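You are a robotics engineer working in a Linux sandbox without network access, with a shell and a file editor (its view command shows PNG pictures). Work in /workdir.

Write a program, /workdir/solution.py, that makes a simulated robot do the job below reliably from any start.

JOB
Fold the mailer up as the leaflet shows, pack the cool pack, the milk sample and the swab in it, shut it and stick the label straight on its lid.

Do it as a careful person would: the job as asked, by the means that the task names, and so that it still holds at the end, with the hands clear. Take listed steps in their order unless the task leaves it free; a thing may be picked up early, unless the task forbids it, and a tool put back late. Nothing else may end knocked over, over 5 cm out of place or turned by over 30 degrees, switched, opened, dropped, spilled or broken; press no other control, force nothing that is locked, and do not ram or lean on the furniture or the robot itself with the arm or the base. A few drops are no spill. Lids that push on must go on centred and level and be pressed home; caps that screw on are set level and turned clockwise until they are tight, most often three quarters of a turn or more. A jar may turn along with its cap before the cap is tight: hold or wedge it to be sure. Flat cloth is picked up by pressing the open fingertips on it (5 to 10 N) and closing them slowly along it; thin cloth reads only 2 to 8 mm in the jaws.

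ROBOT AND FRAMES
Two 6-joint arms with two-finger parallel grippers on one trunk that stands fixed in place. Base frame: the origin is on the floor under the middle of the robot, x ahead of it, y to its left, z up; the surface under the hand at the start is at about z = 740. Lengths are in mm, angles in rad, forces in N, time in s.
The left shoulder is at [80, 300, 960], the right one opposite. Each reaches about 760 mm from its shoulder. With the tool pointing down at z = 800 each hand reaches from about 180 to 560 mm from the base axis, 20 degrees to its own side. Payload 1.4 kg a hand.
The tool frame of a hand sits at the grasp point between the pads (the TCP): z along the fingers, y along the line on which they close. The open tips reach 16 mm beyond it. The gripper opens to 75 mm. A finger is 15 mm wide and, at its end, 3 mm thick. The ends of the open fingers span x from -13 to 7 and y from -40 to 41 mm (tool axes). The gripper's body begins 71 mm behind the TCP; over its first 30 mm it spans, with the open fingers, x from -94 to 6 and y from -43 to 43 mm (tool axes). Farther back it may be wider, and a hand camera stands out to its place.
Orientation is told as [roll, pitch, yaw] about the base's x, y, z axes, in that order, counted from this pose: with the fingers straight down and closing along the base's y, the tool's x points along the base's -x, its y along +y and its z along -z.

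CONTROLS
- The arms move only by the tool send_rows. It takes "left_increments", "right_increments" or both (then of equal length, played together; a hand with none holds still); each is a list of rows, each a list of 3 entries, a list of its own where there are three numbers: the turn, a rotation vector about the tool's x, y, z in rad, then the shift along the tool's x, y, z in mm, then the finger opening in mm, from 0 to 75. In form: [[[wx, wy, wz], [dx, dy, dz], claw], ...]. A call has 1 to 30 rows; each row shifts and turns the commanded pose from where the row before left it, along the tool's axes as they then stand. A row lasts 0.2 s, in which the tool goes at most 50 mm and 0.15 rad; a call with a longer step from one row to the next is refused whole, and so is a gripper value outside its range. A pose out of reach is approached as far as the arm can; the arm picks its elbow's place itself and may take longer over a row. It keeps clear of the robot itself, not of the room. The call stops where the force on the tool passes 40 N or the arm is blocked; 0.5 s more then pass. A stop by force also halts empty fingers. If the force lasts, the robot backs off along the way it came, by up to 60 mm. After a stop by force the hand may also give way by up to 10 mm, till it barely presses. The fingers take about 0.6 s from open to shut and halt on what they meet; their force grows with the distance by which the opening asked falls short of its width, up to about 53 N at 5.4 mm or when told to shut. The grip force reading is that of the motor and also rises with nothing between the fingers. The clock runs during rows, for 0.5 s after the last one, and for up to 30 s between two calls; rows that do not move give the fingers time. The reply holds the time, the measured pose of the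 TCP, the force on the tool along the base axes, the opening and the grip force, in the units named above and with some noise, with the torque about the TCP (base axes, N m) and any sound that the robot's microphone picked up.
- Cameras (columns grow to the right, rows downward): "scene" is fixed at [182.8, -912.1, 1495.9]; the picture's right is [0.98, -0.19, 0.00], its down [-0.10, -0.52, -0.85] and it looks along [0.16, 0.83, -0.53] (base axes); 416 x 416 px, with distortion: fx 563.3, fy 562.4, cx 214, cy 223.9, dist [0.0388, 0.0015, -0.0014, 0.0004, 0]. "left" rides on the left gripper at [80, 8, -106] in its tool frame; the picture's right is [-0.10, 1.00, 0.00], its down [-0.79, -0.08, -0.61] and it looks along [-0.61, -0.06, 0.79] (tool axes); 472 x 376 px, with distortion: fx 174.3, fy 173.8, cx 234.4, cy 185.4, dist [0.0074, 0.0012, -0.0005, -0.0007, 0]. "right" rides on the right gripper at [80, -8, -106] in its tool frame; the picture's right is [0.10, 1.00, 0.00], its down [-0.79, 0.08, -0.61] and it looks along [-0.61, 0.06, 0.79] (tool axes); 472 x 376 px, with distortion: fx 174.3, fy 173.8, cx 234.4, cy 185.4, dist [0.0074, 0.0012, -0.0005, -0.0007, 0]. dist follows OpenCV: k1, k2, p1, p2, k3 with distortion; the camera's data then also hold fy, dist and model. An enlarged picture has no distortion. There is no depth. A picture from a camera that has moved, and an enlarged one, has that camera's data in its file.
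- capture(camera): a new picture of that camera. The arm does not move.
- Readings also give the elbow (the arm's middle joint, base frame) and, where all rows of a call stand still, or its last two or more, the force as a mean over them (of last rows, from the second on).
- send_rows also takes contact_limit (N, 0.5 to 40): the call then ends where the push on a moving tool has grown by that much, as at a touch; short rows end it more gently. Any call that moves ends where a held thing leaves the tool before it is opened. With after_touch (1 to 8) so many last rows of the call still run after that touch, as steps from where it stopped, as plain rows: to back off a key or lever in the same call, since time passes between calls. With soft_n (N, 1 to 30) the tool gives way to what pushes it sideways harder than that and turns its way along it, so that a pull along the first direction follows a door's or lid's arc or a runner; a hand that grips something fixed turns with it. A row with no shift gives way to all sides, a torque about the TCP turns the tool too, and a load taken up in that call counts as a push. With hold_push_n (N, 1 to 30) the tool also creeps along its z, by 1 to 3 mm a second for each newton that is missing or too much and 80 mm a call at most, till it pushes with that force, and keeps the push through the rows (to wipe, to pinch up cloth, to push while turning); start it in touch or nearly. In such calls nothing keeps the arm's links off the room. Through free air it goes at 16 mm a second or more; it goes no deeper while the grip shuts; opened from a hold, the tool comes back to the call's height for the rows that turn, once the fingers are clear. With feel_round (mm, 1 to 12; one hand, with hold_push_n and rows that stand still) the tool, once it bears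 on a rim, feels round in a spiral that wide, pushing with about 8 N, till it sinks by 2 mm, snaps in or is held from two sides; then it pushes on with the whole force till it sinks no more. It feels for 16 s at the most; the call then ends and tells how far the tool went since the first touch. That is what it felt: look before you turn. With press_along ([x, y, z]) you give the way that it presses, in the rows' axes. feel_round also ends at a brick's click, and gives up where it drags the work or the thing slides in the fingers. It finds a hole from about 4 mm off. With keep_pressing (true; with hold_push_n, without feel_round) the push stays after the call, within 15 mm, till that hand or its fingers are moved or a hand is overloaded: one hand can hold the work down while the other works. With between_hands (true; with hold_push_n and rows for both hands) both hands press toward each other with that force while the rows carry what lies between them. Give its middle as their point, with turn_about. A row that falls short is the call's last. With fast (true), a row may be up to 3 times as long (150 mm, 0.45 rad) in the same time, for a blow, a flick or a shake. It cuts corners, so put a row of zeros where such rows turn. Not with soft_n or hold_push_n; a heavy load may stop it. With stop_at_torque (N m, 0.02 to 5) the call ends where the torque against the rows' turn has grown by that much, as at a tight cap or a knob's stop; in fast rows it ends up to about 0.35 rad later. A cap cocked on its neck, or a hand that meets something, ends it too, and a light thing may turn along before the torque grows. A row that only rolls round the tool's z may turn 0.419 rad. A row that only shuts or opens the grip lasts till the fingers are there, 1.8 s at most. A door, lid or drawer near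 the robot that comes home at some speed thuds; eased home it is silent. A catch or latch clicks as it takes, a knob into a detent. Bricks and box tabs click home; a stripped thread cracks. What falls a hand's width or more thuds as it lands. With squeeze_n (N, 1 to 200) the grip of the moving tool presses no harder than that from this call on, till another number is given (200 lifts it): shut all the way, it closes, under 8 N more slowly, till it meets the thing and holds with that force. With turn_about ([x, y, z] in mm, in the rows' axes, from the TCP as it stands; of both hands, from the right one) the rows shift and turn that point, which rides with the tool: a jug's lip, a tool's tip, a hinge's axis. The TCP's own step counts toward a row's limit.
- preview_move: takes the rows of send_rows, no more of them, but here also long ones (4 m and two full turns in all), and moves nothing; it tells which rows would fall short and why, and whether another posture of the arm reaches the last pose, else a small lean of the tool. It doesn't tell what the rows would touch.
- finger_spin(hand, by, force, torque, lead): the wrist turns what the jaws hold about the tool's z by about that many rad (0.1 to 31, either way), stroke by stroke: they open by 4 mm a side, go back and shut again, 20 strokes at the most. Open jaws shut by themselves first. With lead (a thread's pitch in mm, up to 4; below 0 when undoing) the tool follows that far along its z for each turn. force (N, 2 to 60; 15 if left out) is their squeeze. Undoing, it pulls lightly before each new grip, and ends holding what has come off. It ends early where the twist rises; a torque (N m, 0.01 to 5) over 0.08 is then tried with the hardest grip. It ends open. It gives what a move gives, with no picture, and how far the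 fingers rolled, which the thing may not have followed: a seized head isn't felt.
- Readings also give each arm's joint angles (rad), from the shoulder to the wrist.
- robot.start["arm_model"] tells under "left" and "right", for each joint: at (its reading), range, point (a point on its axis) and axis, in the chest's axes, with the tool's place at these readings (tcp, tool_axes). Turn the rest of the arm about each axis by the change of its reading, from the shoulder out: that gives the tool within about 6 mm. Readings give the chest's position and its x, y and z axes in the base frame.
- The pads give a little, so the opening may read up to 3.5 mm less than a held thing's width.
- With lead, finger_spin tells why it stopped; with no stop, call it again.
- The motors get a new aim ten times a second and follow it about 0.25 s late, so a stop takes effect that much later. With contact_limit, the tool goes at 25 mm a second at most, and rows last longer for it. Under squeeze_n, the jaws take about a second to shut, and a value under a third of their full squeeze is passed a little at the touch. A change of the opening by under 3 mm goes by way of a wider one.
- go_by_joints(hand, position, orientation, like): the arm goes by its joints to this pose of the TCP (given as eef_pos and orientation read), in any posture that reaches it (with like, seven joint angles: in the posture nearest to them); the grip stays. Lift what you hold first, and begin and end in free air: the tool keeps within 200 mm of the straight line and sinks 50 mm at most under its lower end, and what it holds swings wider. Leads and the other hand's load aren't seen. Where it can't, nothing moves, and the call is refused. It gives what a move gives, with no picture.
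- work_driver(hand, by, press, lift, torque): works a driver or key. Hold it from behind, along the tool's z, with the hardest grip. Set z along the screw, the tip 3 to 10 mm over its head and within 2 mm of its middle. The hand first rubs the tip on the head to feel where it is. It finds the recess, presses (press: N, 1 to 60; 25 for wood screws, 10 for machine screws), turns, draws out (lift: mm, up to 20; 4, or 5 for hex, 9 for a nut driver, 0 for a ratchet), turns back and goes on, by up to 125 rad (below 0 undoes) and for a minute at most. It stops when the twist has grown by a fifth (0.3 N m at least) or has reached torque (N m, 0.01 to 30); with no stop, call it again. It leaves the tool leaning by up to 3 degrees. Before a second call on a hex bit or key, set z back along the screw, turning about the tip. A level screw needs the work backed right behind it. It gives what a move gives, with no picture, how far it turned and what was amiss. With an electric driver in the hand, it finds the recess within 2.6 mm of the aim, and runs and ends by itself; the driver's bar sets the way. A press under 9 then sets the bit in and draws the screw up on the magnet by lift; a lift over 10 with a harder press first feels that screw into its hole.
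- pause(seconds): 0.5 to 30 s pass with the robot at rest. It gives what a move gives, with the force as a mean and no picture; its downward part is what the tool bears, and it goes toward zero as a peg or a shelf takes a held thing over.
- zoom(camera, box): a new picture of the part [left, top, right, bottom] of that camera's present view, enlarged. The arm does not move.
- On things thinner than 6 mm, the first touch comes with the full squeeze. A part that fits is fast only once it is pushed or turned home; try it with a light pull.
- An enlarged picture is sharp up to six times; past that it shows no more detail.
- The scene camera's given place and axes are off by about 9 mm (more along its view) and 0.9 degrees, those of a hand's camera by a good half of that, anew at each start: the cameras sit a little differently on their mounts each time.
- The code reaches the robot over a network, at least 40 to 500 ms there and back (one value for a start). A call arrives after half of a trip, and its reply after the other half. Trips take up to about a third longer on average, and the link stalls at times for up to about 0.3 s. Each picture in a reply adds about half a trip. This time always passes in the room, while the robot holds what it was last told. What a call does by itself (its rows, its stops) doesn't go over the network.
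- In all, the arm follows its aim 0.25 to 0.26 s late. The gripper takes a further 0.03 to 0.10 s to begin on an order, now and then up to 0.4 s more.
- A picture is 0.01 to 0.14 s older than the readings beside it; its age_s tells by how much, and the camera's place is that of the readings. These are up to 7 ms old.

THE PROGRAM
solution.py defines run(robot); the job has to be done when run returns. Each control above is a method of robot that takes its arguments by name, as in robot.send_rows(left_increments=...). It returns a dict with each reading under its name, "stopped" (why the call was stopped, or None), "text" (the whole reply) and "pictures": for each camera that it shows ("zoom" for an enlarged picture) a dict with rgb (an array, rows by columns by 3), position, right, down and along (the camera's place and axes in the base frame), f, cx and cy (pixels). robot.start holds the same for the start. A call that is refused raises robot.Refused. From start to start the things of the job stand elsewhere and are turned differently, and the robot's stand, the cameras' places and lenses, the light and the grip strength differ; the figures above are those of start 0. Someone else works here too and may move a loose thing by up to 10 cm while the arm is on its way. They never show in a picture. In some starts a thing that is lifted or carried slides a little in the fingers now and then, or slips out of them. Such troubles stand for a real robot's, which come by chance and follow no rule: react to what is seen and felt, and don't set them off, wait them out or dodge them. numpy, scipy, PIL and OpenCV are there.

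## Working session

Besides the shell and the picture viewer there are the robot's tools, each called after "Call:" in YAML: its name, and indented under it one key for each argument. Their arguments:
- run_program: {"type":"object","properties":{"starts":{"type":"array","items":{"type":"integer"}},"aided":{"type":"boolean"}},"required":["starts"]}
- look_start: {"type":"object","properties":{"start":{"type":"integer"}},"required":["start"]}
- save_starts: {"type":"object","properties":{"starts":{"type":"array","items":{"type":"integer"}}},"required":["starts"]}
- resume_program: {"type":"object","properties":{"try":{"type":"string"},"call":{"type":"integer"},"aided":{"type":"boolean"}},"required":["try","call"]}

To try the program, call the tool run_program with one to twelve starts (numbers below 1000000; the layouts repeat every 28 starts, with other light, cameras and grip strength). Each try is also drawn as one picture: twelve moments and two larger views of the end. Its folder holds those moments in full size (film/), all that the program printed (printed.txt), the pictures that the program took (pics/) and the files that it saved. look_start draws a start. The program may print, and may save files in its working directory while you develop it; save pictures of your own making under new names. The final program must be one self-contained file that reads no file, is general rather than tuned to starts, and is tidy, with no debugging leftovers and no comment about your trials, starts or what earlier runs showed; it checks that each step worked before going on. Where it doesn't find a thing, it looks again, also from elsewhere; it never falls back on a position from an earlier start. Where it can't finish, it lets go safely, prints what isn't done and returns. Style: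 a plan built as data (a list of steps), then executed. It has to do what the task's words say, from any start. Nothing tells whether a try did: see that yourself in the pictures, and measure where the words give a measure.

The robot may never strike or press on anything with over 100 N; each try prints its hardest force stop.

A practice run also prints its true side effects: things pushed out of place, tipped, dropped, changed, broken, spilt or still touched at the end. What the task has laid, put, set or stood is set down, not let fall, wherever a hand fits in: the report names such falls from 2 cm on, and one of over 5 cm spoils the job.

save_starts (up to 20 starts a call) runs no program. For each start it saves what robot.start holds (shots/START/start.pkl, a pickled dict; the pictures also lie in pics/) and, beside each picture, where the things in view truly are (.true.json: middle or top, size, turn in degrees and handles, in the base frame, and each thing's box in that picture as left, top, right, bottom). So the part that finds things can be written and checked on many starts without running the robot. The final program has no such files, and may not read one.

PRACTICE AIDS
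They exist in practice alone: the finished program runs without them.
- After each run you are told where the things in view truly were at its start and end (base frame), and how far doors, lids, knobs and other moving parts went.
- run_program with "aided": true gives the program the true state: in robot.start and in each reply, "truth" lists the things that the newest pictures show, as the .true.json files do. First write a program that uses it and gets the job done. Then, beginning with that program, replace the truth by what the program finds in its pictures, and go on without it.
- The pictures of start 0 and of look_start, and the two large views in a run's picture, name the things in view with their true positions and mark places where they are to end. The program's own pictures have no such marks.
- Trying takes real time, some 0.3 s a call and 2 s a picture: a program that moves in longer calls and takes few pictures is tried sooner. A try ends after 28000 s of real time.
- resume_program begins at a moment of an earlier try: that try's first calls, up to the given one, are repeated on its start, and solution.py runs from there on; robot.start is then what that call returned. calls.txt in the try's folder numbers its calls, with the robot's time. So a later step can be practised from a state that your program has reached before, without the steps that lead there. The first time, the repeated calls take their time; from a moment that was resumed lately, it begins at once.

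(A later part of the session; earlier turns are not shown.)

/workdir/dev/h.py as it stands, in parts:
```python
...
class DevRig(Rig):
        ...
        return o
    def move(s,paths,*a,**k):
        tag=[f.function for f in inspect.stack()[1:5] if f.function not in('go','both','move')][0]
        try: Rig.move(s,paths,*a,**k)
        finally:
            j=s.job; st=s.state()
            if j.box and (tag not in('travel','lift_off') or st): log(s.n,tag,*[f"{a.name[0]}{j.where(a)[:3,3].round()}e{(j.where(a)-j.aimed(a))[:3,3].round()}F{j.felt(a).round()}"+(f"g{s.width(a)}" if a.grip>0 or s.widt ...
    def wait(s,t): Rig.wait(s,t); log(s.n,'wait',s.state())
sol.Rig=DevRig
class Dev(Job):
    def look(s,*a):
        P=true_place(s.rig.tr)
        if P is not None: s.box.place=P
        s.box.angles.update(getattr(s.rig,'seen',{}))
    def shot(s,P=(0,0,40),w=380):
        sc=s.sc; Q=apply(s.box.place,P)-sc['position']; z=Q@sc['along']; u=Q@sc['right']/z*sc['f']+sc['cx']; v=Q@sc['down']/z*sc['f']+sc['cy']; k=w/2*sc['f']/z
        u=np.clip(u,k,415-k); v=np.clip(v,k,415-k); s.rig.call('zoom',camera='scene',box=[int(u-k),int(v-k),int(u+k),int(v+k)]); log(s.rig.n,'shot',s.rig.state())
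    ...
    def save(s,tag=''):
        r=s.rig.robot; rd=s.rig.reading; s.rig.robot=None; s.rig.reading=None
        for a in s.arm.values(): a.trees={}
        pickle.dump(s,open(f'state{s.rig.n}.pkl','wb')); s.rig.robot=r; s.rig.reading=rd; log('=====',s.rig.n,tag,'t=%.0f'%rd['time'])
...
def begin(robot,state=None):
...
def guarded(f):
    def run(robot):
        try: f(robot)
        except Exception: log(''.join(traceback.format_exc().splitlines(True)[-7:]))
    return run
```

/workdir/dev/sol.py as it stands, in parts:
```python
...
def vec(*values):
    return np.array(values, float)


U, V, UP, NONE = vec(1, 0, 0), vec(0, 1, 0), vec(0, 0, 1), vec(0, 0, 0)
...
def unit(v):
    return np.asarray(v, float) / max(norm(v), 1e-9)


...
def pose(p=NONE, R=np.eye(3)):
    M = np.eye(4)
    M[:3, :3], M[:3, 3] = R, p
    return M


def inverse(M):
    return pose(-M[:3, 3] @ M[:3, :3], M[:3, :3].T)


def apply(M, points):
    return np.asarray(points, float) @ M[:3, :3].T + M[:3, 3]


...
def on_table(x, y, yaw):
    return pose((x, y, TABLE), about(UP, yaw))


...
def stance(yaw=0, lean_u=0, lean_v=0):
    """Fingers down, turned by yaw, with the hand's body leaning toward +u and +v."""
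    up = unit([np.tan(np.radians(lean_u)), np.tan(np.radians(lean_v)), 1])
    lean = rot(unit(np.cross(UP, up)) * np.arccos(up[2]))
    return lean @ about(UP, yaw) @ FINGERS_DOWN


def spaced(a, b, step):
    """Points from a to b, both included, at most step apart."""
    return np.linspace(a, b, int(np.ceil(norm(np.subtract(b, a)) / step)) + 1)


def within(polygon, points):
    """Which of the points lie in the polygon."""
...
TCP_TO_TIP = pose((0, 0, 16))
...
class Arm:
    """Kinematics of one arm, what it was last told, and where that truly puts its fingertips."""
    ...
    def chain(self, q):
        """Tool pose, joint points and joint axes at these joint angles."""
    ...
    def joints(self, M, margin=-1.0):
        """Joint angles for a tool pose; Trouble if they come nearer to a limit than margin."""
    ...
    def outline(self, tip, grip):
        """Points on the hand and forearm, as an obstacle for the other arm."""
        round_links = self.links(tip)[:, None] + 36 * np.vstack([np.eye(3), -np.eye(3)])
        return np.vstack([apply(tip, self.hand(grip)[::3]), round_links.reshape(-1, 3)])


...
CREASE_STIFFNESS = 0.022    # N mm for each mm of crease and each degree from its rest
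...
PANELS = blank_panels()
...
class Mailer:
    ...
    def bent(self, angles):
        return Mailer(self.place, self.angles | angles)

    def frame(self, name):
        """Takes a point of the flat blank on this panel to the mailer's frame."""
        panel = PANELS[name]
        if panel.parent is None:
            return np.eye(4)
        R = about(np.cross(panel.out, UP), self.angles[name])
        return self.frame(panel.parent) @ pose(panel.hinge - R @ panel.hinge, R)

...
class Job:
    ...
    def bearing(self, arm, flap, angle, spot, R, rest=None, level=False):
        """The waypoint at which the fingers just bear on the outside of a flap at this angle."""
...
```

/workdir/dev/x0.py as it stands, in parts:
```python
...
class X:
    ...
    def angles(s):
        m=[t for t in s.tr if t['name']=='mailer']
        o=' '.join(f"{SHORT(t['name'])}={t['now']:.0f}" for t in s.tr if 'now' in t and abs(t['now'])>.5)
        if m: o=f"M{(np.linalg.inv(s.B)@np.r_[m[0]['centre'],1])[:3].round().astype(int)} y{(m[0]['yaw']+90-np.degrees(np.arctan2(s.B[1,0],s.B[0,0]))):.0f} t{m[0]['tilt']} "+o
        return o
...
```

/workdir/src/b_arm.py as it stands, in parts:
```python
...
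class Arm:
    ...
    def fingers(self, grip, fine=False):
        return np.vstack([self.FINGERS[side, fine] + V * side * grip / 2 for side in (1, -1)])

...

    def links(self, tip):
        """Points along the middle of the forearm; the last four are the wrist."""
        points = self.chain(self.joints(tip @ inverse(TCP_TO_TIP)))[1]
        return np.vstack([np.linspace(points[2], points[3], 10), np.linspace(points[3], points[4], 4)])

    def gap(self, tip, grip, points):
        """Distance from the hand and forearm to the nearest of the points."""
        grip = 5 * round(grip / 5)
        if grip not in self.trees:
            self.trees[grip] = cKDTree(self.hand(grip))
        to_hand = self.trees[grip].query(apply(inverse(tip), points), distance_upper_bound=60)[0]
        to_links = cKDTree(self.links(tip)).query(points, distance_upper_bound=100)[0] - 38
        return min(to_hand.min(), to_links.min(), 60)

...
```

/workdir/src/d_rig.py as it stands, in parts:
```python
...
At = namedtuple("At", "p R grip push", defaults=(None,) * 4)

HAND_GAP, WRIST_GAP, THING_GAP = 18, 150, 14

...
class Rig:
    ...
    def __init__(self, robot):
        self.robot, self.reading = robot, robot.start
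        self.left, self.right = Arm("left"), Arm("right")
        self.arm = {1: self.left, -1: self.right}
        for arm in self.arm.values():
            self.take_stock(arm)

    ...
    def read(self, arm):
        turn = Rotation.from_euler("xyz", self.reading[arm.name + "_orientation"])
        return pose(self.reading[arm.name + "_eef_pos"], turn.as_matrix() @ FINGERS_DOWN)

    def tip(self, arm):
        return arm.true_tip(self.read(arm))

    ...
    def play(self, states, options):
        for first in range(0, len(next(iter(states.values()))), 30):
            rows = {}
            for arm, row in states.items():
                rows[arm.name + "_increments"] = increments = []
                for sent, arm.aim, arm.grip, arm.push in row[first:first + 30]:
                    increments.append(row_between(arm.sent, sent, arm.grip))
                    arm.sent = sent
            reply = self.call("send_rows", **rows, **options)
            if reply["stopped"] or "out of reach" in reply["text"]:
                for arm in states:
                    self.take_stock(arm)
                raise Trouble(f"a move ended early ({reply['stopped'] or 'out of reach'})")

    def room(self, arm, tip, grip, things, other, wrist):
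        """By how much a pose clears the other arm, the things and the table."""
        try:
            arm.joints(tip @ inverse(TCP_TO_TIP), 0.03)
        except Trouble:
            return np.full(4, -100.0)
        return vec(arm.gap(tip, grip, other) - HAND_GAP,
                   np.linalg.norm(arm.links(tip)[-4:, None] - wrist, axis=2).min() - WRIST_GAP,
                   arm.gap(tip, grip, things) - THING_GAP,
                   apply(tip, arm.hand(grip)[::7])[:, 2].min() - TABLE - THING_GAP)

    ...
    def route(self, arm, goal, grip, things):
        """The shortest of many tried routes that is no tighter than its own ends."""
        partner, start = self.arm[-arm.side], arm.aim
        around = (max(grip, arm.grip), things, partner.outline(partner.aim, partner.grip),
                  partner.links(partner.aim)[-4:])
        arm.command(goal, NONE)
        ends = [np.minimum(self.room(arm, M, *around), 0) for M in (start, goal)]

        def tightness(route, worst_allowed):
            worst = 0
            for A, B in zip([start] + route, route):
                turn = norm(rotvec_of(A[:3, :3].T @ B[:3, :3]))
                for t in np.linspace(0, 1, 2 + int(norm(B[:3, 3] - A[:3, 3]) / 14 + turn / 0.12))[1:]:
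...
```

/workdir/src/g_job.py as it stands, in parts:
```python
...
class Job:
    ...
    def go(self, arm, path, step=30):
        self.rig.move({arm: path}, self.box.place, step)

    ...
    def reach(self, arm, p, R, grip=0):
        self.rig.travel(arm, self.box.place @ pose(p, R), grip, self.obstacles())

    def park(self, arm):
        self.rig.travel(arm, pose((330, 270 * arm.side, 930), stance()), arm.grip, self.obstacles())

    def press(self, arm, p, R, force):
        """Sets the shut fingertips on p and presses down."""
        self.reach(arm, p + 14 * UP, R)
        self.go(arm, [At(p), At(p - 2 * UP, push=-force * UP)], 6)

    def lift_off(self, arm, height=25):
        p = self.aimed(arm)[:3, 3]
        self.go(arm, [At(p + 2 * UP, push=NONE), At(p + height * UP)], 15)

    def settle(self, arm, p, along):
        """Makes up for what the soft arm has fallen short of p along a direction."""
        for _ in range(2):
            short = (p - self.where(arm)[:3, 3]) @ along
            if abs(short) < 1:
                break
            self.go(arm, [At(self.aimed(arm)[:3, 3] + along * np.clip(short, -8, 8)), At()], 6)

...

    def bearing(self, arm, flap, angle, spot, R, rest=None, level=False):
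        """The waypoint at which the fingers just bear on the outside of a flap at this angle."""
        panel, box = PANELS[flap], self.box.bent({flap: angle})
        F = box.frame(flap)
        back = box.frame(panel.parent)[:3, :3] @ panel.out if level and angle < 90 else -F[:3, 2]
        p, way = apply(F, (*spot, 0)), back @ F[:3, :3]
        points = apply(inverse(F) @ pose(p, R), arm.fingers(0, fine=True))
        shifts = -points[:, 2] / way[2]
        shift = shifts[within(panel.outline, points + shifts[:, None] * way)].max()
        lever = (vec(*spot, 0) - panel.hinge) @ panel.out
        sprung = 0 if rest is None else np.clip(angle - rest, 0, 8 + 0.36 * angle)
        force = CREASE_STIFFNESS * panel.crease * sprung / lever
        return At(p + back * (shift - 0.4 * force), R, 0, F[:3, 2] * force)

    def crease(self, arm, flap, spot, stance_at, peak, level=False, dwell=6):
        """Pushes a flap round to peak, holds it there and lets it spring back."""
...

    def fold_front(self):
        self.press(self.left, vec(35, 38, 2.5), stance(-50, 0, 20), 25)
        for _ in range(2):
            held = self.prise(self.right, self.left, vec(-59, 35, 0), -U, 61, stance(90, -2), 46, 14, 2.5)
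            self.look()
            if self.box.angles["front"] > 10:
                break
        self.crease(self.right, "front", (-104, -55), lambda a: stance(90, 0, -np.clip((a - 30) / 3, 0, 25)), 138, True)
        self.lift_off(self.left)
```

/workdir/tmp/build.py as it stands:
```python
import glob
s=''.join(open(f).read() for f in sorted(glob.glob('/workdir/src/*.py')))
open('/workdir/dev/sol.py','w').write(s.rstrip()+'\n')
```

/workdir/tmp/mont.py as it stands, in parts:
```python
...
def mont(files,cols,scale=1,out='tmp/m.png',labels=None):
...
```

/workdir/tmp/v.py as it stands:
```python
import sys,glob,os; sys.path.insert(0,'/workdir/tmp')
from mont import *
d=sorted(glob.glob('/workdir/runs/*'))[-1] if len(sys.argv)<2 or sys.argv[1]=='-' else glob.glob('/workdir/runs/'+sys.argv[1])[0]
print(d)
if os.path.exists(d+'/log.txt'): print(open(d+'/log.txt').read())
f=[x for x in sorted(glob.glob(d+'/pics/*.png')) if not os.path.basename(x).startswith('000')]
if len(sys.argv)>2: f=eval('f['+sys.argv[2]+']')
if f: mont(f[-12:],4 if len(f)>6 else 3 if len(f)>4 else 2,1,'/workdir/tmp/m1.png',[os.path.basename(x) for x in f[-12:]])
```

```bash
cd /workdir; cat tmp/mont.py; ls runs/024_start22/film; tail -5 runs/024_start22/calls.txt | cut -c1-200; python - <<'E'
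import sys,glob; sys.path.insert(0,'tmp')
from mont import *
f=sorted(glob.glob('runs/024_start22/film/*.png'))[-4:]; print(cv2.imread(f[0]).shape)
mont(f,2,1,'tmp/m1.png',f)
E
```

```text
import sys,cv2,numpy as np
def mont(files,cols,scale=1,out='tmp/m.png',labels=None):
    ims=[cv2.imread(f) if isinstance(f,str) else f for f in files]
    h=max(i.shape[0] for i in ims); w=max(i.shape[1] for i in ims)
    rows=(len(ims)+cols-1)//cols
    M=np.zeros((rows*h,cols*w,3),np.uint8)
    for k,i in enumerate(ims):
        i=i.copy()
        if labels: cv2.putText(i,str(labels[k]),(3,14),0,0.5,(0,255,255),1)
        M[k//cols*h:k//cols*h+i.shape[0],k%cols*w:k%cols*w+i.shape[1]]=i
    if scale!=1: M=cv2.resize(M,None,fx=scale,fy=scale,interpolation=cv2.INTER_CUBIC if scale>1 else cv2.INTER_AREA)
    cv2.imwrite(out,M)
00_0s.png
01_7s.png
02_7s.png
03_13s.png
04_19s.png
05_19s.png
06_26s.png
07_26s.png
08_33s.png
09_39s.png
10_39s.png
11_39s.png
15 30.6 s send_rows
16 32.5 s send_rows
17 32.9 s preview_move
18 34.4 s send_rows
19 39.3 s send_rows
(400, 640, 3)
```

View /workdir/tmp/m1.png

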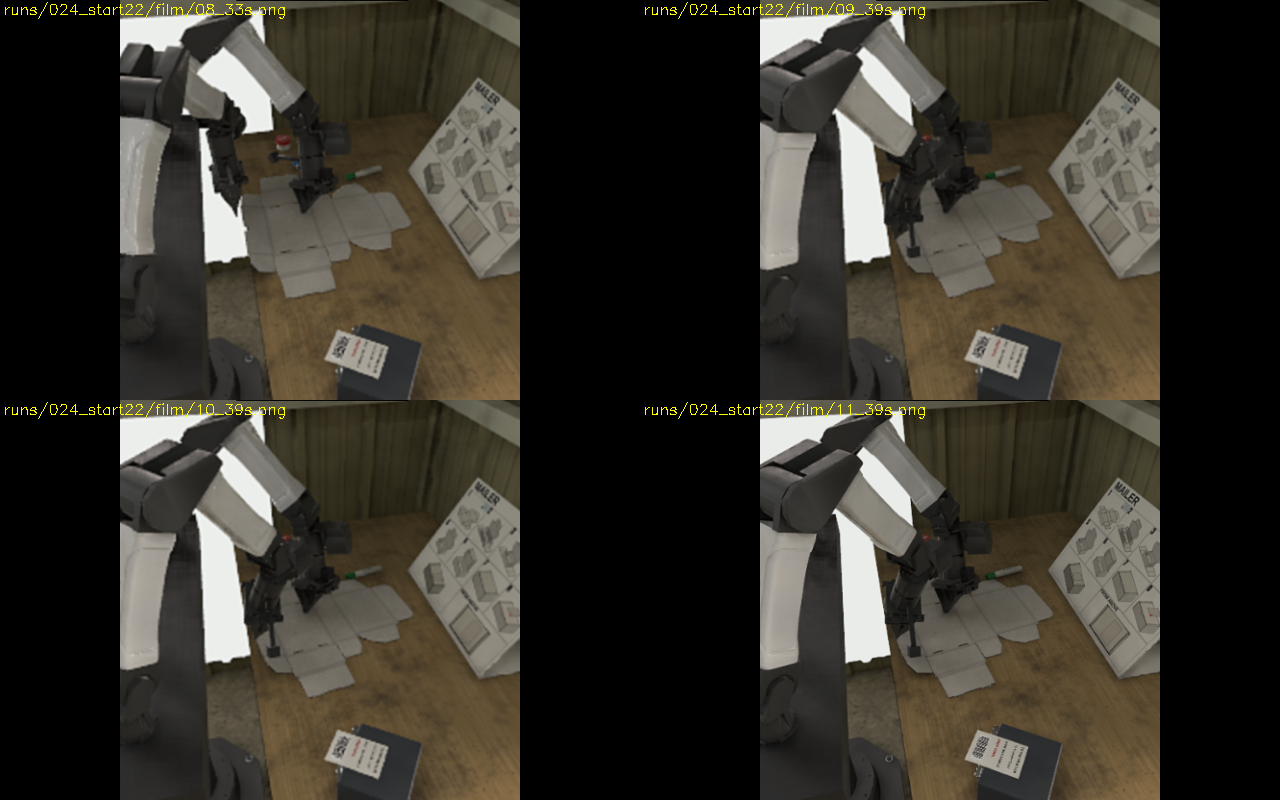

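```bash
cd /workdir; cat > tmp/a.py <<'E'
import sys; sys.path.insert(0,'/workdir/dev')
from sol import *
import pickle,collections
from scipy.spatial.distance import cdist
np.set_printoptions(precision=0,suppress=True,linewidth=200)
D,free,body=pickle.load(open('/workdir/tmp/bound.pkl','rb'))
L,R=Arm('left'),Arm('right')
def fr(a,t):
    q=a.joints(t@inverse(TCP_TO_TIP)); M,P,A=a.chain(q); return t,P,A[4]*a.side,A[1]
S=[(fr(L,lt),fr(R,rt),w) for lt,w,rt in D]; F=[(fr(L,lt),fr(R,rt),w) for lt,w,rt in free]
print(S[0][0][2]*10,S[0][1][2]*10)
def segs(f,x):
    t,P,e,y=f; up=unit(P[3]-P[4]); o=[np.linspace(P[2],P[3],12),np.linspace(P[3],P[4],5),apply(t,np.linspace((-44,0,-180),(-44,0,x[5]),8)),np.linspace(P[4]+e*x[6]+up*x[8],P[4]+e*x[7]+up*x[8],6),np.linspace(P[3]+e*x[9],P[3]+e*x[10],5)]
    return np.vstack(o),np.concatenate([np.full(len(p),r) for p,r in zip(o,x[:5])]),np.concatenate([np.full(len(p),i) for i,p in enumerate(o)])
def gap(s,x,full=False):
    a,ra,ia=segs(s[0],x); b,rb,ib=segs(s[1],x); d=cdist(a,b)-ra[:,None]-rb
    if full: i,j=np.unravel_index(d.argmin(),d.shape); return d.min(),ia[i],ib[j],s[2]
    return d.min()
x0=np.array([45,45,40,45,45,-100,0,80,0,0,30.])
f=least_squares(lambda x:np.r_[[gap(s,x) for s in S],[min(0,gap(s,x)) for s in F],(x-x0)*.05],x0,loss='soft_l1',f_scale=2)
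print(f.x); g=np.array([gap(s,f.x,True) for s in S]); print(np.percentile(g[:,0],[0,5,25,50,75,95,100]))
print(collections.Counter((int(a),int(b)) for a,b in g[:,1:3]))
B=on_table(369,4,0); lt=B@pose((32,42,-3),stance(-50,0,20))
for u,z,l in((-120,15,0),(-110,32,-5),(-99,43,-12),(-70,48,-20),(-25,30,-25)):
    rt=B@pose((u,-55,z),stance(90,0,l)); print(gap((fr(L,lt),fr(R,rt),0),f.x,True),R.gap(rt,0,L.outline(lt,0)))
E
python tmp/a.py
```

```text
[ 8. -6.  2.] [7. 7. 2.]
[  34.   38.   39.   36.   52. -105.   -4.   64.    1.   -7.   14.]
[-19.  -7.  -3.  -0.   4.  19.  72.]
Counter({(3, 3): 77, (3, 4): 44, (4, 3): 43, (3, 2): 30, (2, 3): 20, (2, 2): 9, (0, 3): 6, (3, 0): 3, (0, 4): 2, (4, 2): 2, (1, 3): 1, (2, 4): 1, (3, 1): 1, (4, 0): 1})
(np.float64(55.76008215303041), np.int64(4), np.int64(3), 0) 60
(np.float64(44.12486257468258), np.int64(4), np.int64(3), 0) 60
(np.float64(44.29367479436867), np.int64(4), np.int64(3), 0) 60
(np.float64(46.91609329709077), np.int64(4), np.int64(3), 0) 60
(np.float64(46.967996621083), np.int64(4), np.int64(3), 0) 26.256983049313316
```

```bash
cd /workdir/tmp; cat > a.py <<'E'
import sys; sys.path.insert(0,'/workdir/dev')
from h import *
j=pickle.load(open('/workdir/runs/024_start22/state7.pkl','rb'))
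for a in spaced(18,138,8):
    t=j.bearing(j.right,'front',a,(-104,-55),stance(90,0,-np.clip((a-30)/3,0,25)),18,True); print(a,t.p,t.push)
E
python a.py
```

```text
18.0 [-118.8  -55.    14. ] [0. 0. 0.]
26.0 [-115.1  -55.    19.9] [0.3 0.  0.6]
34.0 [-113.6  -55.    25.4] [0.8 0.  1.1]
42.0 [-108.4  -55.    30.5] [1.3 0.  1.5]
50.0 [-102.7  -55.    35. ] [1.7 0.  1.4]
58.0 [-96.2 -55.   38.8] [2.1 0.  1.3]
66.0 [-88.9 -55.   41.9] [2.5 0.  1.1]
74.0 [-81.2 -55.   44.3] [2.9 0.  0.8]
82.0 [-72.8 -55.   45.8] [3.2 0.  0.5]
90.0 [-64.5 -55.   46.4] [3.5 0.  0. ]
98.0 [-56.  -55.   46.4] [ 3.7  0.  -0.5]
106.0 [-49.3 -55.   45.4] [ 3.8  0.  -1.1]
114.0 [-43.3 -55.   43.7] [ 3.9  0.  -1.7]
122.0 [-37.6 -55.   41.1] [ 3.8  0.  -2.4]
130.0 [-32.2 -55.   37.7] [ 3.6  0.  -3. ]
138.0 [-27.3 -55.   33.5] [ 3.3  0.  -3.7]
```

```bash
cd /workdir; python - <<'E'
s=open('dev/h.py').read()
s=s.replace('''    def move(s,paths,*a,**k):
''','''    chop=0
    def move(s,paths,*a,**k):
        n=max(map(len,paths.values()))
        if s.chop and n>s.chop and not any(f.function=='travel' for f in inspect.stack()[1:3]):
            for i in range(0,n,s.chop): s.move({h:p[i:i+s.chop] or [At()] for h,p in paths.items()},*a,**k)
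            return
''').replace("inspect.stack()[1:5]","inspect.stack()[1:7]").replace("splitlines(True)[-7:]","splitlines(True)[-1:])+' < '.join(f'{f.name}:{f.lineno}' for f in traceback.extract_tb(sys.exc_info()[2])[::-1]")
open('dev/h.py','w').write(s)
s=open('src/b_arm.py').read()
a=s.index("    def links(self"); b=s.index("    def gap(self")
s=s[:a]+'''    def links(self, tip):
        """Points along the middle of the forearm, the wrist and the wrist's motor."""
        _, points, axes = self.chain(self.joints(tip @ inverse(TCP_TO_TIP)))
        return np.vstack([np.linspace(points[2], points[3], 9), np.linspace(points[3], points[4], 4),
                          points[4] + np.outer((22, 44, 66), axes[4] * self.side),
                          points[4] + np.outer((25, 50, 75), tip[:3, 2])])

'''+s[b:]
open('src/b_arm.py','w').write(s)
s=open('src/d_rig.py').read()
s=s.replace("HAND_GAP, WRIST_GAP, THING_GAP = 18, 150, 14","HAND_GAP, LINK_GAP, THING_GAP = 18, 100, 14").replace("other, wrist):","other, links):").replace("arm.links(tip)[-4:, None] - wrist, axis=2).min() - WRIST_GAP","arm.links(tip)[:, None] - links, axis=2).min() - LINK_GAP").replace("partner.links(partner.aim)[-4:])","partner.links(partner.aim))")
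s=s.replace("                for arm in states:\n                    self.take_stock","                for arm in self.arm.values():\n                    self.take_stock")
open('src/d_rig.py','w').write(s)
s=open('src/g_job.py').read()
s=s.replace('''        self.crease(self.right, "front"''','''
    def fold_front2(self):
        self.crease(self.right, "front"''')
open('src/g_job.py','w').write(s)
E
python tmp/build.py
cat > solution.py <<'E'
import sys; sys.path.insert(0,'/workdir/dev')
from h import *
@guarded
def run(robot):
    j=begin(robot,('024',7))
    j.fold_front(); j.save(); j.rig.chop=2
    try: j.fold_front2()
    finally: j.shot((-50,0,30),300)
E
```

```text
(no output)
```

Call:
resume_program:
  try: "024_start22"
  call: 7
  aided: true

```text
start 22: the program ran to its end; ended at 45 s after 20 calls; force stops 1, the hardest at 40 N; side effects: ms box is still touched; picture: runs/025_start22/film.png
truly, at the start (base frame, mm): mailer middle [349.0, -43.0, 741.0], turned -87.0 degrees; cool pack middle [464.0, 271.0, 750.0], turned -148.0 degrees; mailer inside top [353.0, -42.0, 743.0], turned -87.0 degrees; milk sample middle [408.0, 379.0, 757.0], turned -151.0 degrees; swab middle [607.0, 174.0, 748.0], turned -168.0 degrees; label middle [401.0, -408.0, 815.0], turned -126.0 degrees; mailer left inner wall middle [339.0, 146.0, 741.0], turned to 0.0 degrees (shut 90.0, open 0.0); mailer front wall middle [260.0, -47.0, 741.0], turned to -0.0 degrees (shut 90.0, open 0.0); mailer left wall top middle [341.0, 113.0, 741.0], turned to 0.0 degrees (shut 90.0, open 0.0); mailer right front ear middle [267.0, -161.0, 741.0], turned to -0.0 degrees (shut 90.0, open 0.0); mailer left outer wall middle [343.0, 79.0, 741.0],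 turned to -0.0 degrees (shut 90.0, open 0.0); mailer left front ear middle [255.0, 66.0, 741.0], turned to -0.0 degrees (shut 90.0, open 0.0); mailer left back ear middle [431.0, 76.0, 741.0], turned to 0.0 degrees (shut 90.0, open 0.0); mailer right outer wall middle [355.0, -164.0, 741.0], turned to -0.0 degrees (shut 90.0, open 0.0); mailer right wall top middle [357.0, -198.0, 741.0], turned to 0.0 degrees (shut 90.0, open 0.0); mailer back wall middle [439.0, -38.0, 741.0], turned to -0.0 degrees (shut 90.0, open 0.0)
truly, at the end (base frame, mm): mailer middle [381.0, 3.0, 741.0], turned -82.0 degrees; cool pack middle [464.0, 271.0, 750.0], turned -148.0 degrees; mailer inside top [385.0, 3.0, 743.0], turned -82.0 degrees; milk sample middle [408.0, 379.0, 757.0], turned -151.0 degrees; swab middle [607.0, 176.0, 748.0], turned -170.0 degrees; label middle [401.0, -408.0, 815.0], turned -126.0 degrees; mailer front wall middle [297.0, -8.0, 756.0], turned to 28.6 degrees (shut 90.0, open 0.0); mailer back wall middle [470.0, 15.0, 742.0], turned to 0.0 degrees (shut 90.0, open 0.0); mailer right front ear middle [313.0, -121.0, 756.0], turned to 0.0 degrees (shut 90.0, open 0.0); mailer left outer wall middle [365.0, 123.0, 742.0], turned to 0.1 degrees (shut 90.0, open 0.0); mailer left back ear middle [454.0, 127.0, 742.0], turned to 0.1 degrees (shut 90.0, open 0.0); mailer left wall top middle [361.0, 157.0, 742.0], turned to -0.0 degrees (shut 90.0, open 0.0); mailer left front ear middle [283.0, 104.0, 755.0], turned to 0.0 degrees (shut 90.0, open 0.0); mailer right outer wall middle [398.0, -118.0, 742.0], turned to 0.2 degrees (shut 90.0, open 0.0); mailer left inner wall middle [357.0, 190.0, 742.0], turned to -0.1 degrees (shut 90.0, open 0.0); mailer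 lid middle [557.0, 26.0, 742.0], turned to -0.0 degrees (shut 90.0, open 0.0)
truly, parts that move: mailer left inner wall turns from 90 (shut) to 0 (open) degrees: 0 at the start, -0.1 to 0 on the way, -0.1 at the end; mailer front wall turns from 90 (shut) to 0 (open) degrees: -0 at the start, -0 to 58.1 on the way, 28.6 at the end; mailer left wall top turns from 90 (shut) to 0 (open) degrees: 0 at the start, 0 to 0.1 on the way, -0 at the end; mailer right front ear turns from 90 (shut) to 0 (open) degrees: -0 at the start, -0 to -0 on the way, 0 at the end; mailer left outer wall turns from 90 (shut) to 0 (open) degrees: -0 at the start, -0 to 0.7 on the way, 0.1 at the end; mailer left front ear turns from 90 (shut) to 0 (open) degrees: -0 at the start, -0 to -0 on the way, 0 at the end; mailer left back ear turns from 90 (shut) to 0 (open) degrees: 0 at the start, 0 to 0.1 on the way, 0.1 at the end; mailer right outer wall turns from 90 (shut) to 0 (open) degrees: -0 at the start, -0 to 0.3 on the way, 0.2 at the end
```

```bash
cd /workdir; python tmp/v.py -
```

```text
/workdir/runs/025_start22
10 press l[31 41 -3]e[-4 3 -3]F[0 0 -21] | 
13 prise r[-123 37 -1]e[1 2 -1]F[1 -0 -1] | 
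14 prise r[-118 37 0]e[-1 2 -0]F[14 -0 -3] l[25 41 -5]e[-10 3 -5]F[-10 2 -18] | front=1
15 prise r[-103 37 44]e[-3 2 -2]F[5 -1 2] l[29 42 -4]e[-6 4 -4]F[-3 1 -20] | front=46
16 prise r[-132 35 35]e[-1 0 -2]F[0 -0 2] l[31 41 -3]e[-4 3 -3]F[0 0 -21] | front=19
===== 16 t=32
19 crease r[-118 -55 19]e[-4 0 -2]F[1 0 3] | front=23
20 crease r[-113 -54 30]e[-5 1 -1]F[2 0 3] | front=34
21 crease r[-106 -54 38]e[-10 1 -1]F[5 -0 1] | front=44
22 crease r[-98 -56 44]e[-17 -1 -0]F[7 -1 -0] | front=51
23 crease r[-92 -56 48]e[-27 -1 2]F[10 -0 -8] | front=58
24 crease r[-90 -57 48]e[-41 -2 2]F[13 -0 -10] | 
25 crease r[-90 -59 44]e[-53 -4 3]F[14 -0 -12] | M[4 -1]y2 front=52
 !! ['stopped in row 2 (left hand): the force on the tool passed its limit at 40 N (the readings are from after the stop); the commanded pose is now the measured one']
26 crease r[-101 -63 43]e[0 0 0]F[0 0 0] | M[14 -3]y7 front=29
27 shot M[14 -3]y7 
sol.Trouble: a move ended early (stopped in row 2 (left hand): the force on the tool passed its limit at 40 N (the readings are from after the stop); the commanded pose is now the measured one)
play:427 < move:412 < move:47 < move:44 < go:516 < crease:588 < fold_front2:603 < run:7 < run:81
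```

```bash
cd /workdir; python - <<'E'
s=open('src/g_job.py').read()
a=s.index("    def bearing(self"); b=s.index("    def fold_front(self")
s=s[:a]+'''    def bearing(self, arm, flap, angle, spot, R, rest=None, bite=0):
        """The waypoint at which the fingers just bear on the outside of a flap at this angle.

        Below 90 degrees a flap that rises from the table is pushed by its edge, which
        clings to the finger: the tips then keep bite below it.
        """
        panel, F = PANELS[flap], self.box.bent({flap: angle}).frame(flap)
        lever = (vec(*spot, 0) - panel.hinge) @ panel.out
        sprung = 0 if rest is None else np.clip(angle - rest, 0, 8 + 0.36 * angle)
        force = CREASE_STIFFNESS * panel.crease * sprung / lever
        if bite and angle < 90:
            points = arm.fingers(0, fine=True) @ R.T
            shift = (points[abs(points[:, 2] - bite) < 1.2] @ -panel.out).max()
            p = apply(F, vec(*spot, 0) + panel.out * bite) - UP * bite + panel.out * shift
        else:
            p = apply(F, (*spot, 0))
            points = apply(inverse(F) @ pose(p, R), arm.fingers(0, fine=True))
            p -= F[:3, 2] * points[within(panel.outline, points), 2].max()
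        return At(p + F[:3, 2] * 0.4 * force, R, 0, F[:3, 2] * force)

    def crease(self, arm, flap, spot, stance_at, peak, bite=0, dwell=6):
        """Pushes a flap round to peak, holds it there and lets it spring back."""
        rest = self.box.angles[flap]

        def at(angle, loaded=True):
            return self.bearing(arm, flap, angle, spot, stance_at(angle), rest if loaded else None, bite)

        first = at(max(rest, 18) if bite else rest, False)
        back = PANELS[flap].out if bite and rest < 90 else -self.box.frame(flap)[:3, 2]
        self.reach(arm, first.p + 9 * back + UP * max(14 - first.p[2], 0), first.R)
        arc = spaced(max(rest, 18) if bite else rest, peak, 8)[1:]
        self.go(arm, [At(first.p + 9 * back), first] + [at(a) for a in arc] + [At()], 8)
        self.settle(arm, at(peak).p, unit(at(peak).push))
        self.rig.wait(dwell)
        self.go(arm, [at(a, False) for a in spaced(peak, peak * 0.55 - 12, 12)], 12)
        self.box.angles[flap] = 0.6 * peak

'''+s[b:]
a=s.index("    def fold_front2(self")
s=s[:a]+'''    def fold_front2(self):
        self.go(self.left, [At(push=-14 * UP)])
        self.crease(self.right, "front", (-106, -55), lambda a: stance(90, 0, -np.clip((a - 30) / 3, 0, 25)), 138, 14)
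        self.look()
        self.lift_off(self.left)

    def fold_front_ear(self, s):
        arm, holder = self.arm[s], self.arm[-s]
        self.press(holder, vec(30, -70 * s, 2.5), stance(20 * s, 0, -25 * s), 10)
        self.crease(arm, ("front ear", s), (-97, 128 * s), lambda a: stance(s * np.interp(a, [0, 140], [55, -45]), 0, 12 * s), 140)
        self.look()
        self.lift_off(arm, 50)
        self.lift_off(holder)


'''
open('src/g_job.py','w').write(s)
E
python tmp/build.py
cat > solution.py <<'E'
import sys; sys.path.insert(0,'/workdir/dev')
from h import *
@guarded
def run(robot):
    j=begin(robot,('025',16))
    j.rig.chop=5
    try:
        j.fold_front2(); j.park(j.right); j.save(); j.shot((-50,0,30),330)
        j.fold_front_ear(1); j.save()
        j.park(j.left)
        j.fold_front_ear(-1); j.save()
        j.park(j.right)
    finally: j.shot((-50,0,30),330)
E
```

```text
(no output)
```

Call:
resume_program:
  try: "025_start22"
  call: 16
  aided: true

```text
start 22: the program ran to its end; ended at 46 s after 9 calls; force stops 1, the hardest at 40 N; side effects: ms box is still touched; picture: runs/026_start22/film.png
truly, at the start (base frame, mm): mailer middle [349.0, -43.0, 741.0], turned -87.0 degrees; cool pack middle [464.0, 271.0, 750.0], turned -148.0 degrees; mailer inside top [353.0, -42.0, 743.0], turned -87.0 degrees; milk sample middle [408.0, 379.0, 757.0], turned -151.0 degrees; swab middle [607.0, 174.0, 748.0], turned -168.0 degrees; label middle [401.0, -408.0, 815.0], turned -126.0 degrees; mailer left inner wall middle [339.0, 146.0, 741.0], turned to 0.0 degrees (shut 90.0, open 0.0); mailer front wall middle [260.0, -47.0, 741.0], turned to -0.0 degrees (shut 90.0, open 0.0); mailer left wall top middle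 [341.0, 113.0, 741.0], turned to 0.0 degrees (shut 90.0, open 0.0); mailer right front ear middle [267.0, -161.0, 741.0], turned to -0.0 degrees (shut 90.0, open 0.0); mailer left outer wall middle [343.0, 79.0, 741.0], turned to -0.0 degrees (shut 90.0, open 0.0); mailer left front ear middle [255.0, 66.0, 741.0], turned to -0.0 degrees (shut 90.0, open 0.0); mailer left back ear middle [431.0, 76.0, 741.0], turned to 0.0 degrees (shut 90.0, open 0.0); mailer right outer wall middle [355.0, -164.0, 741.0], turned to -0.0 degrees (shut 90.0, open 0.0); mailer right wall top middle [357.0, -198.0, 741.0], turned to 0.0 degrees (shut 90.0, open 0.0); mailer back wall middle [439.0, -38.0, 741.0], turned to -0.0 degrees (shut 90.0, open 0.0)
truly, at the end (base frame, mm): mailer middle [398.0, 4.0, 741.0], turned -77.0 degrees; cool pack middle [464.0, 271.0, 750.0], turned -148.0 degrees; mailer inside top [401.0, 4.0, 743.0], turned -77.0 degrees; swab middle [606.0, 186.0, 748.0], turned 179.0 degrees; label middle [401.0, -408.0, 815.0], turned -126.0 degrees; mailer front wall middle [314.0, -16.0, 756.0], turned to 27.8 degrees (shut 90.0, open 0.0); mailer right front ear middle [341.0, -126.0, 755.0], turned to 0.0 degrees (shut 90.0, open 0.0); mailer back wall middle [485.0, 24.0, 742.0], turned to 0.0 degrees (shut 90.0, open 0.0); mailer left outer wall middle [370.0, 122.0, 742.0], turned to 0.3 degrees (shut 90.0, open 0.0); mailer left back ear middle [458.0, 134.0, 742.0], turned to 0.4 degrees (shut 90.0, open 0.0); mailer left wall top middle [363.0, 155.0, 742.0], turned to -0.2 degrees (shut 90.0, open 0.0); mailer left front ear middle [289.0, 95.0, 755.0], turned to 0.0 degrees (shut 90.0, open 0.0); mailer right outer wall middle [425.0, -115.0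, 742.0], turned to 0.2 degrees (shut 90.0, open 0.0); mailer left inner wall middle [355.0, 187.0, 742.0], turned to -0.1 degrees (shut 90.0, open 0.0); mailer lid middle [570.0, 43.0, 742.0], turned to -0.0 degrees (shut 90.0, open 0.0); mailer right wall top middle [433.0, -148.0, 742.0], turned to -0.1 degrees (shut 90.0, open 0.0)
truly, parts that move: mailer left inner wall turns from 90 (shut) to 0 (open) degrees: 0 at the start, -0.1 to 0 on the way, -0.1 at the end; mailer front wall turns from 90 (shut) to 0 (open) degrees: -0 at the start, -0 to 56.3 on the way, 27.8 at the end; mailer left wall top turns from 90 (shut) to 0 (open) degrees: 0 at the start, -0.2 to 0.1 on the way, -0.2 at the end; mailer right front ear turns from 90 (shut) to 0 (open) degrees: -0 at the start, -0 to -0 on the way, 0 at the end; mailer left outer wall turns from 90 (shut) to 0 (open) degrees: -0 at the start, -0 to 0.8 on the way, 0.3 at the end; mailer left front ear turns from 90 (shut) to 0 (open) degrees: -0 at the start, -0 to -0 on the way, 0 at the end; mailer left back ear turns from 90 (shut) to 0 (open) degrees: 0 at the start, 0 to 0.4 on the way, 0.4 at the end; mailer right outer wall turns from 90 (shut) to 0 (open) degrees: -0 at the start, -0 to 0.3 on the way, 0.2 at the end
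```

```bash
cd /workdir; python tmp/v.py -
```

```text
/workdir/runs/026_start22
17 fold_front2 l[34 39 1]e[-1 0 1]F[0 -0 -15] | 
20 crease r[-113 -55 28]e[-4 0 -1]F[2 0 2] | front=36
21 crease r[-88 -61 47]e[-15 -6 -1]F[6 1 -2] | M[4 -3]y3 front=56
22 crease r[-81 -66 42]e[-45 -11 -0]F[12 1 -9] | M[12 -3]y5 front=50
23 crease r[-73 -74 31]e[-47 -19 -4]F[11 2 -6] | M[25 -2]y11 front=35 lo=1
 !! ['stopped in row 2 (left hand): the force on the tool passed its limit at 40 N (the readings are from after the stop); the commanded pose is now the measured one']
24 settle r[-81 -78 29]e[0 0 0]F[0 0 0] | M[31 -2]y13 front=28
25 shot M[31 -2]y13 
sol.Trouble: a move ended early (stopped in row 2 (left hand): the force on the tool passed its limit at 40 N (the readings are from after the stop); the commanded pose is now the measured one)
play:427 < move:412 < move:47 < go:516 < settle:542 < crease:596 < fold_front2:611 < run:8 < run:81
```

```bash
cd /workdir; python - <<'E'
s=open('src/g_job.py').read()
s=s.replace('''            p = apply(F, vec(*spot, 0) + panel.out * bite) - UP * bite + panel.out * shift
''','''            p = apply(F, vec(*spot, 0) + panel.out * bite) - UP * bite + panel.out * shift
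            push -= F[:3, :3] @ panel.out * force * np.interp(angle, [30, 70, 90], [2, 1, 0])
''').replace('''        force = CREASE_STIFFNESS * panel.crease * sprung / lever
''','''        force = CREASE_STIFFNESS * panel.crease * sprung / lever
        push = F[:3, 2] * force
''').replace("return At(p + F[:3, 2] * 0.4 * force, R, 0, F[:3, 2] * force)","return At(p + 0.4 * push * (1, 1, 0.25), R, 0, push)")
s=s.replace("np.clip(angle - rest, 0, 8 + 0.36 * angle)","np.clip(angle - rest + 4, 0, 10 + 0.36 * angle)")
s=s.replace("[At(push=-14 * UP)]","[At(push=-23 * UP - 4 * U)]")
s=s.replace("lambda a: stance(90, 0, -np.clip((a - 30) / 3, 0, 25))","lambda a: stance(90, np.interp(a, [20, 50, 110, 140], [-3, -11, -11, -5]), -np.clip((a - 70) / 2.5, 0, 25))")
open('src/g_job.py','w').write(s)
s=open('src/c_mailer.py').read()
s=s.replace("0.022 ","0.03 ")
open('src/c_mailer.py','w').write(s)
E
python tmp/build.py; sed -i 's/chop=5/chop=3/' solution.py; cat solution.py
```

```text
import sys; sys.path.insert(0,'/workdir/dev')
from h import *
@guarded
def run(robot):
    j=begin(robot,('025',16))
    j.rig.chop=3
    try:
        j.fold_front2(); j.park(j.right); j.save(); j.shot((-50,0,30),330)
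        j.fold_front_ear(1); j.save()
        j.park(j.left)
        j.fold_front_ear(-1); j.save()
        j.park(j.right)
    finally: j.shot((-50,0,30),330)
```

Call:
resume_program:
  try: "025_start22"
  call: 16
  aided: true

```text
start 22: the program ran to its end; ended at 146 s after 68 calls; force stops 0; side effects: none; picture: runs/027_start22/film.png
truly, at the start (base frame, mm): mailer middle [349.0, -43.0, 741.0], turned -87.0 degrees; cool pack middle [464.0, 271.0, 750.0], turned -148.0 degrees; mailer inside top [353.0, -42.0, 743.0], turned -87.0 degrees; milk sample middle [408.0, 379.0, 757.0], turned -151.0 degrees; swab middle [607.0, 174.0, 748.0], turned -168.0 degrees; label middle [401.0, -408.0, 815.0], turned -126.0 degrees; mailer left inner wall middle [339.0, 146.0, 741.0], turned to 0.0 degrees (shut 90.0, open 0.0); mailer front wall middle [260.0, -47.0, 741.0], turned to -0.0 degrees (shut 90.0, open 0.0); mailer left wall top middle [341.0, 113.0, 741.0], turned to 0.0 degrees (shut 90.0, open 0.0); mailer right front ear middle [267.0, -161.0, 741.0], turned to -0.0 degrees (shut 90.0, open 0.0); mailer left outer wall middle [343.0, 79.0, 741.0], turned to -0.0 degrees (shut 90.0, open 0.0); mailer left front ear middle [255.0, 66.0, 741.0], turned to -0.0 degrees (shut 90.0, open 0.0); mailer left back ear middle [431.0, 76.0, 741.0], turned to 0.0 degrees (shut 90.0, open 0.0); mailer right outer wall middle [355.0, -164.0, 741.0], turned to -0.0 degrees (shut 90.0, open 0.0); mailer right wall top middle [357.0, -198.0, 741.0], turned to 0.0 degrees (shut 90.0, open 0.0); mailer back wall middle [439.0, -38.0, 741.0], turned to -0.0 degrees (shut 90.0, open 0.0)
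truly, at the end (base frame, mm): mailer middle [366.0, 5.0, 742.0], turned -90.0 degrees; cool pack middle [464.0, 271.0, 750.0], turned -148.0 degrees; mailer inside top [370.0, 5.0, 743.0], turned -90.0 degrees; milk sample middle [408.0, 379.0, 757.0], turned -151.0 degrees; swab middle [607.0, 174.0, 748.0], turned -168.0 degrees; label middle [401.0, -408.0, 815.0], turned -126.0 degrees; mailer left outer wall middle [366.0, 126.0, 742.0], turned to 0.0 degrees (shut 90.0, open 0.0); mailer left front ear middle [323.0, 98.0, 777.0], turned to 76.6 degrees (shut 90.0, open 0.0); mailer left back ear middle [454.0, 119.0, 742.0], turned to 0.0 degrees (shut 90.0, open 0.0); mailer left wall top middle [365.0, 160.0, 742.0], turned to 0.1 degrees (shut 90.0, open 0.0); mailer back wall middle [456.0, 5.0, 742.0], turned to 0.0 degrees (shut 90.0, open 0.0); mailer left inner wall middle [365.0, 193.0, 742.0], turned to -0.0 degrees (shut 90.0, open 0.0); mailer front wall middle [299.0, 4.0, 771.0], turned to 73.9 degrees (shut 90.0, open 0.0); mailer left lid wing middle [544.0, 108.0, 742.0], turned to 0.0 degrees (shut 90.0, open 0.0); mailer lid middle [544.0, 6.0, 742.0], turned to -0.0 degrees (shut 90.0, open 0.0); mailer right front ear middle [324.0, -89.0, 777.0], turned to 75.7 degrees (shut 90.0, open 0.0)
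truly, parts that move: mailer left inner wall turns from 90 (shut) to 0 (open) degrees: 0 at the start, 0 to 0 on the way, -0 at the end; mailer front wall turns from 90 (shut) to 0 (open) degrees: -0 at the start, -0 to 139.8 on the way, 73.9 at the end; mailer left wall top turns from 90 (shut) to 0 (open) degrees: 0 at the start, 0 to 0.1 on the way, 0.1 at the end; mailer right front ear turns from 90 (shut) to 0 (open) degrees: -0 at the start, -10.2 to 141.4 on the way, 75.7 at the end; mailer left outer wall turns from 90 (shut) to 0 (open) degrees: -0 at the start, -0 to -0 on the way, 0 at the end; mailer left front ear turns from 90 (shut) to 0 (open) degrees: -0 at the start, -10.2 to 139.8 on the way, 76.6 at the end; mailer left back ear turns from 90 (shut) to 0 (open) degrees: 0 at the start, 0 to 0 on the way, 0 at the end; mailer right outer wall turns from 90 (shut) to 0 (open) degrees: -0 at the start, -0 to -0 on the way, 0 at the end
```

```bash
cd /workdir; python tmp/v.py -
```

```text
/workdir/runs/027_start22
17 fold_front2 l[28 41 -2]e[-6 3 -3]F[-3 0 -20] | 
20 crease r[-118 -54 12]e[-2 1 -2]F[3 0 3] | front=25
21 crease r[-103 -54 32]e[-4 1 -2]F[6 0 1] | front=47
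22 crease r[-78 -55 45]e[-1 0 -0]F[5 -0 -3] | front=75
23 crease r[-51 -54 49]e[3 1 0]F[4 0 -0] | front=103
24 crease r[-29 -54 45]e[7 1 1]F[3 0 -3] | front=129
25 crease r[-22 -54 38]e[3 1 2]F[4 2 -9] | rfe=-8 front=139 lfe=-8
26 wait rfe=-10 lfe=-10
27 crease r[-46 -55 44]e[-4 0 -1]F[1 -1 -1] | rfe=-1 front=113 lfe=-1
28 crease r[-68 -54 47]e[-0 1 -1]F[-0 -0 1] | front=86
29 crease r[-89 -54 41]e[0 1 -1]F[-0 0 2] | front=82
===== 34 t=65
35 shot 
38 press r[29 -70 2]e[-1 0 2]F[0 1 -12] | 
44 crease l[-71 128 39]e[1 -1 1]F[0 -0 -1] | lfe=5
45 crease l[-53 128 40]e[-0 1 -0]F[1 -1 0] | lfe=19 front=91
46 crease l[-34 118 43]e[2 1 0]F[0 -2 -1] | lfe=47
47 crease l[-25 99 45]e[1 -3 1]F[0 -1 -0] | lfe=78 front=86
48 crease l[-24 80 45]e[0 -3 0]F[0 -1 1] | lfe=104 front=85
49 crease l[-33 65 44]e[-4 -2 0]F[-0 -1 -0] | lfe=126 front=78
50 crease l[-41 57 43]e[-5 -2 0]F[-0 -1 1] | lfe=140 front=73
51 settle l[-38 60 44]e[-6 -3 1]F[-0 -1 1] | lfe=135
52 settle l[-37 60 44]e[-6 -2 1]F[-0 -1 1] | lfe=134
53 wait 
54 crease l[-27 73 43]e[0 2 -1]F[-0 -0 2] | lfe=114
55 crease l[-25 97 43]e[-0 1 -2]F[0 1 3] | lfe=85
56 crease l[-31 112 43]e[0 1 -1]F[-0 -0 1] | lfe=77
===== 58 t=104
63 press l[30 73 1]e[0 3 1]F[-0 -2 -14] | 
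68 crease r[-72 -129 39]e[-0 0 1]F[1 1 -1] | rfe=8
69 crease r[-53 -129 40]e[-0 -1 -0]F[1 1 -1] | rfe=22
70 crease r[-35 -118 42]e[1 -0 -0]F[0 1 1] | rfe=49
71 crease r[-26 -99 45]e[-0 3 1]F[0 1 0] | rfe=78 front=86
72 crease r[-26 -79 45]e[-2 5 1]F[0 1 1] | rfe=106 front=86
73 crease r[-33 -64 44]e[-4 3 0]F[-0 1 0] | rfe=127 front=79
74 crease r[-42 -56 43]e[-6 3 -0]F[0 1 2] | rfe=141 front=75
75 settle r[-38 -60 44]e[-8 3 0]F[-0 1 0] | rfe=133 front=74
76 wait 
77 crease r[-27 -72 44]e[0 -0 -0]F[-0 -0 1] | rfe=114
78 crease r[-25 -95 43]e[-0 0 -2]F[1 -1 4] | rfe=86
79 crease r[-33 -111 42]e[-2 0 -2]F[1 -1 5] | rfe=76
===== 81 t=144
84 shot 
```

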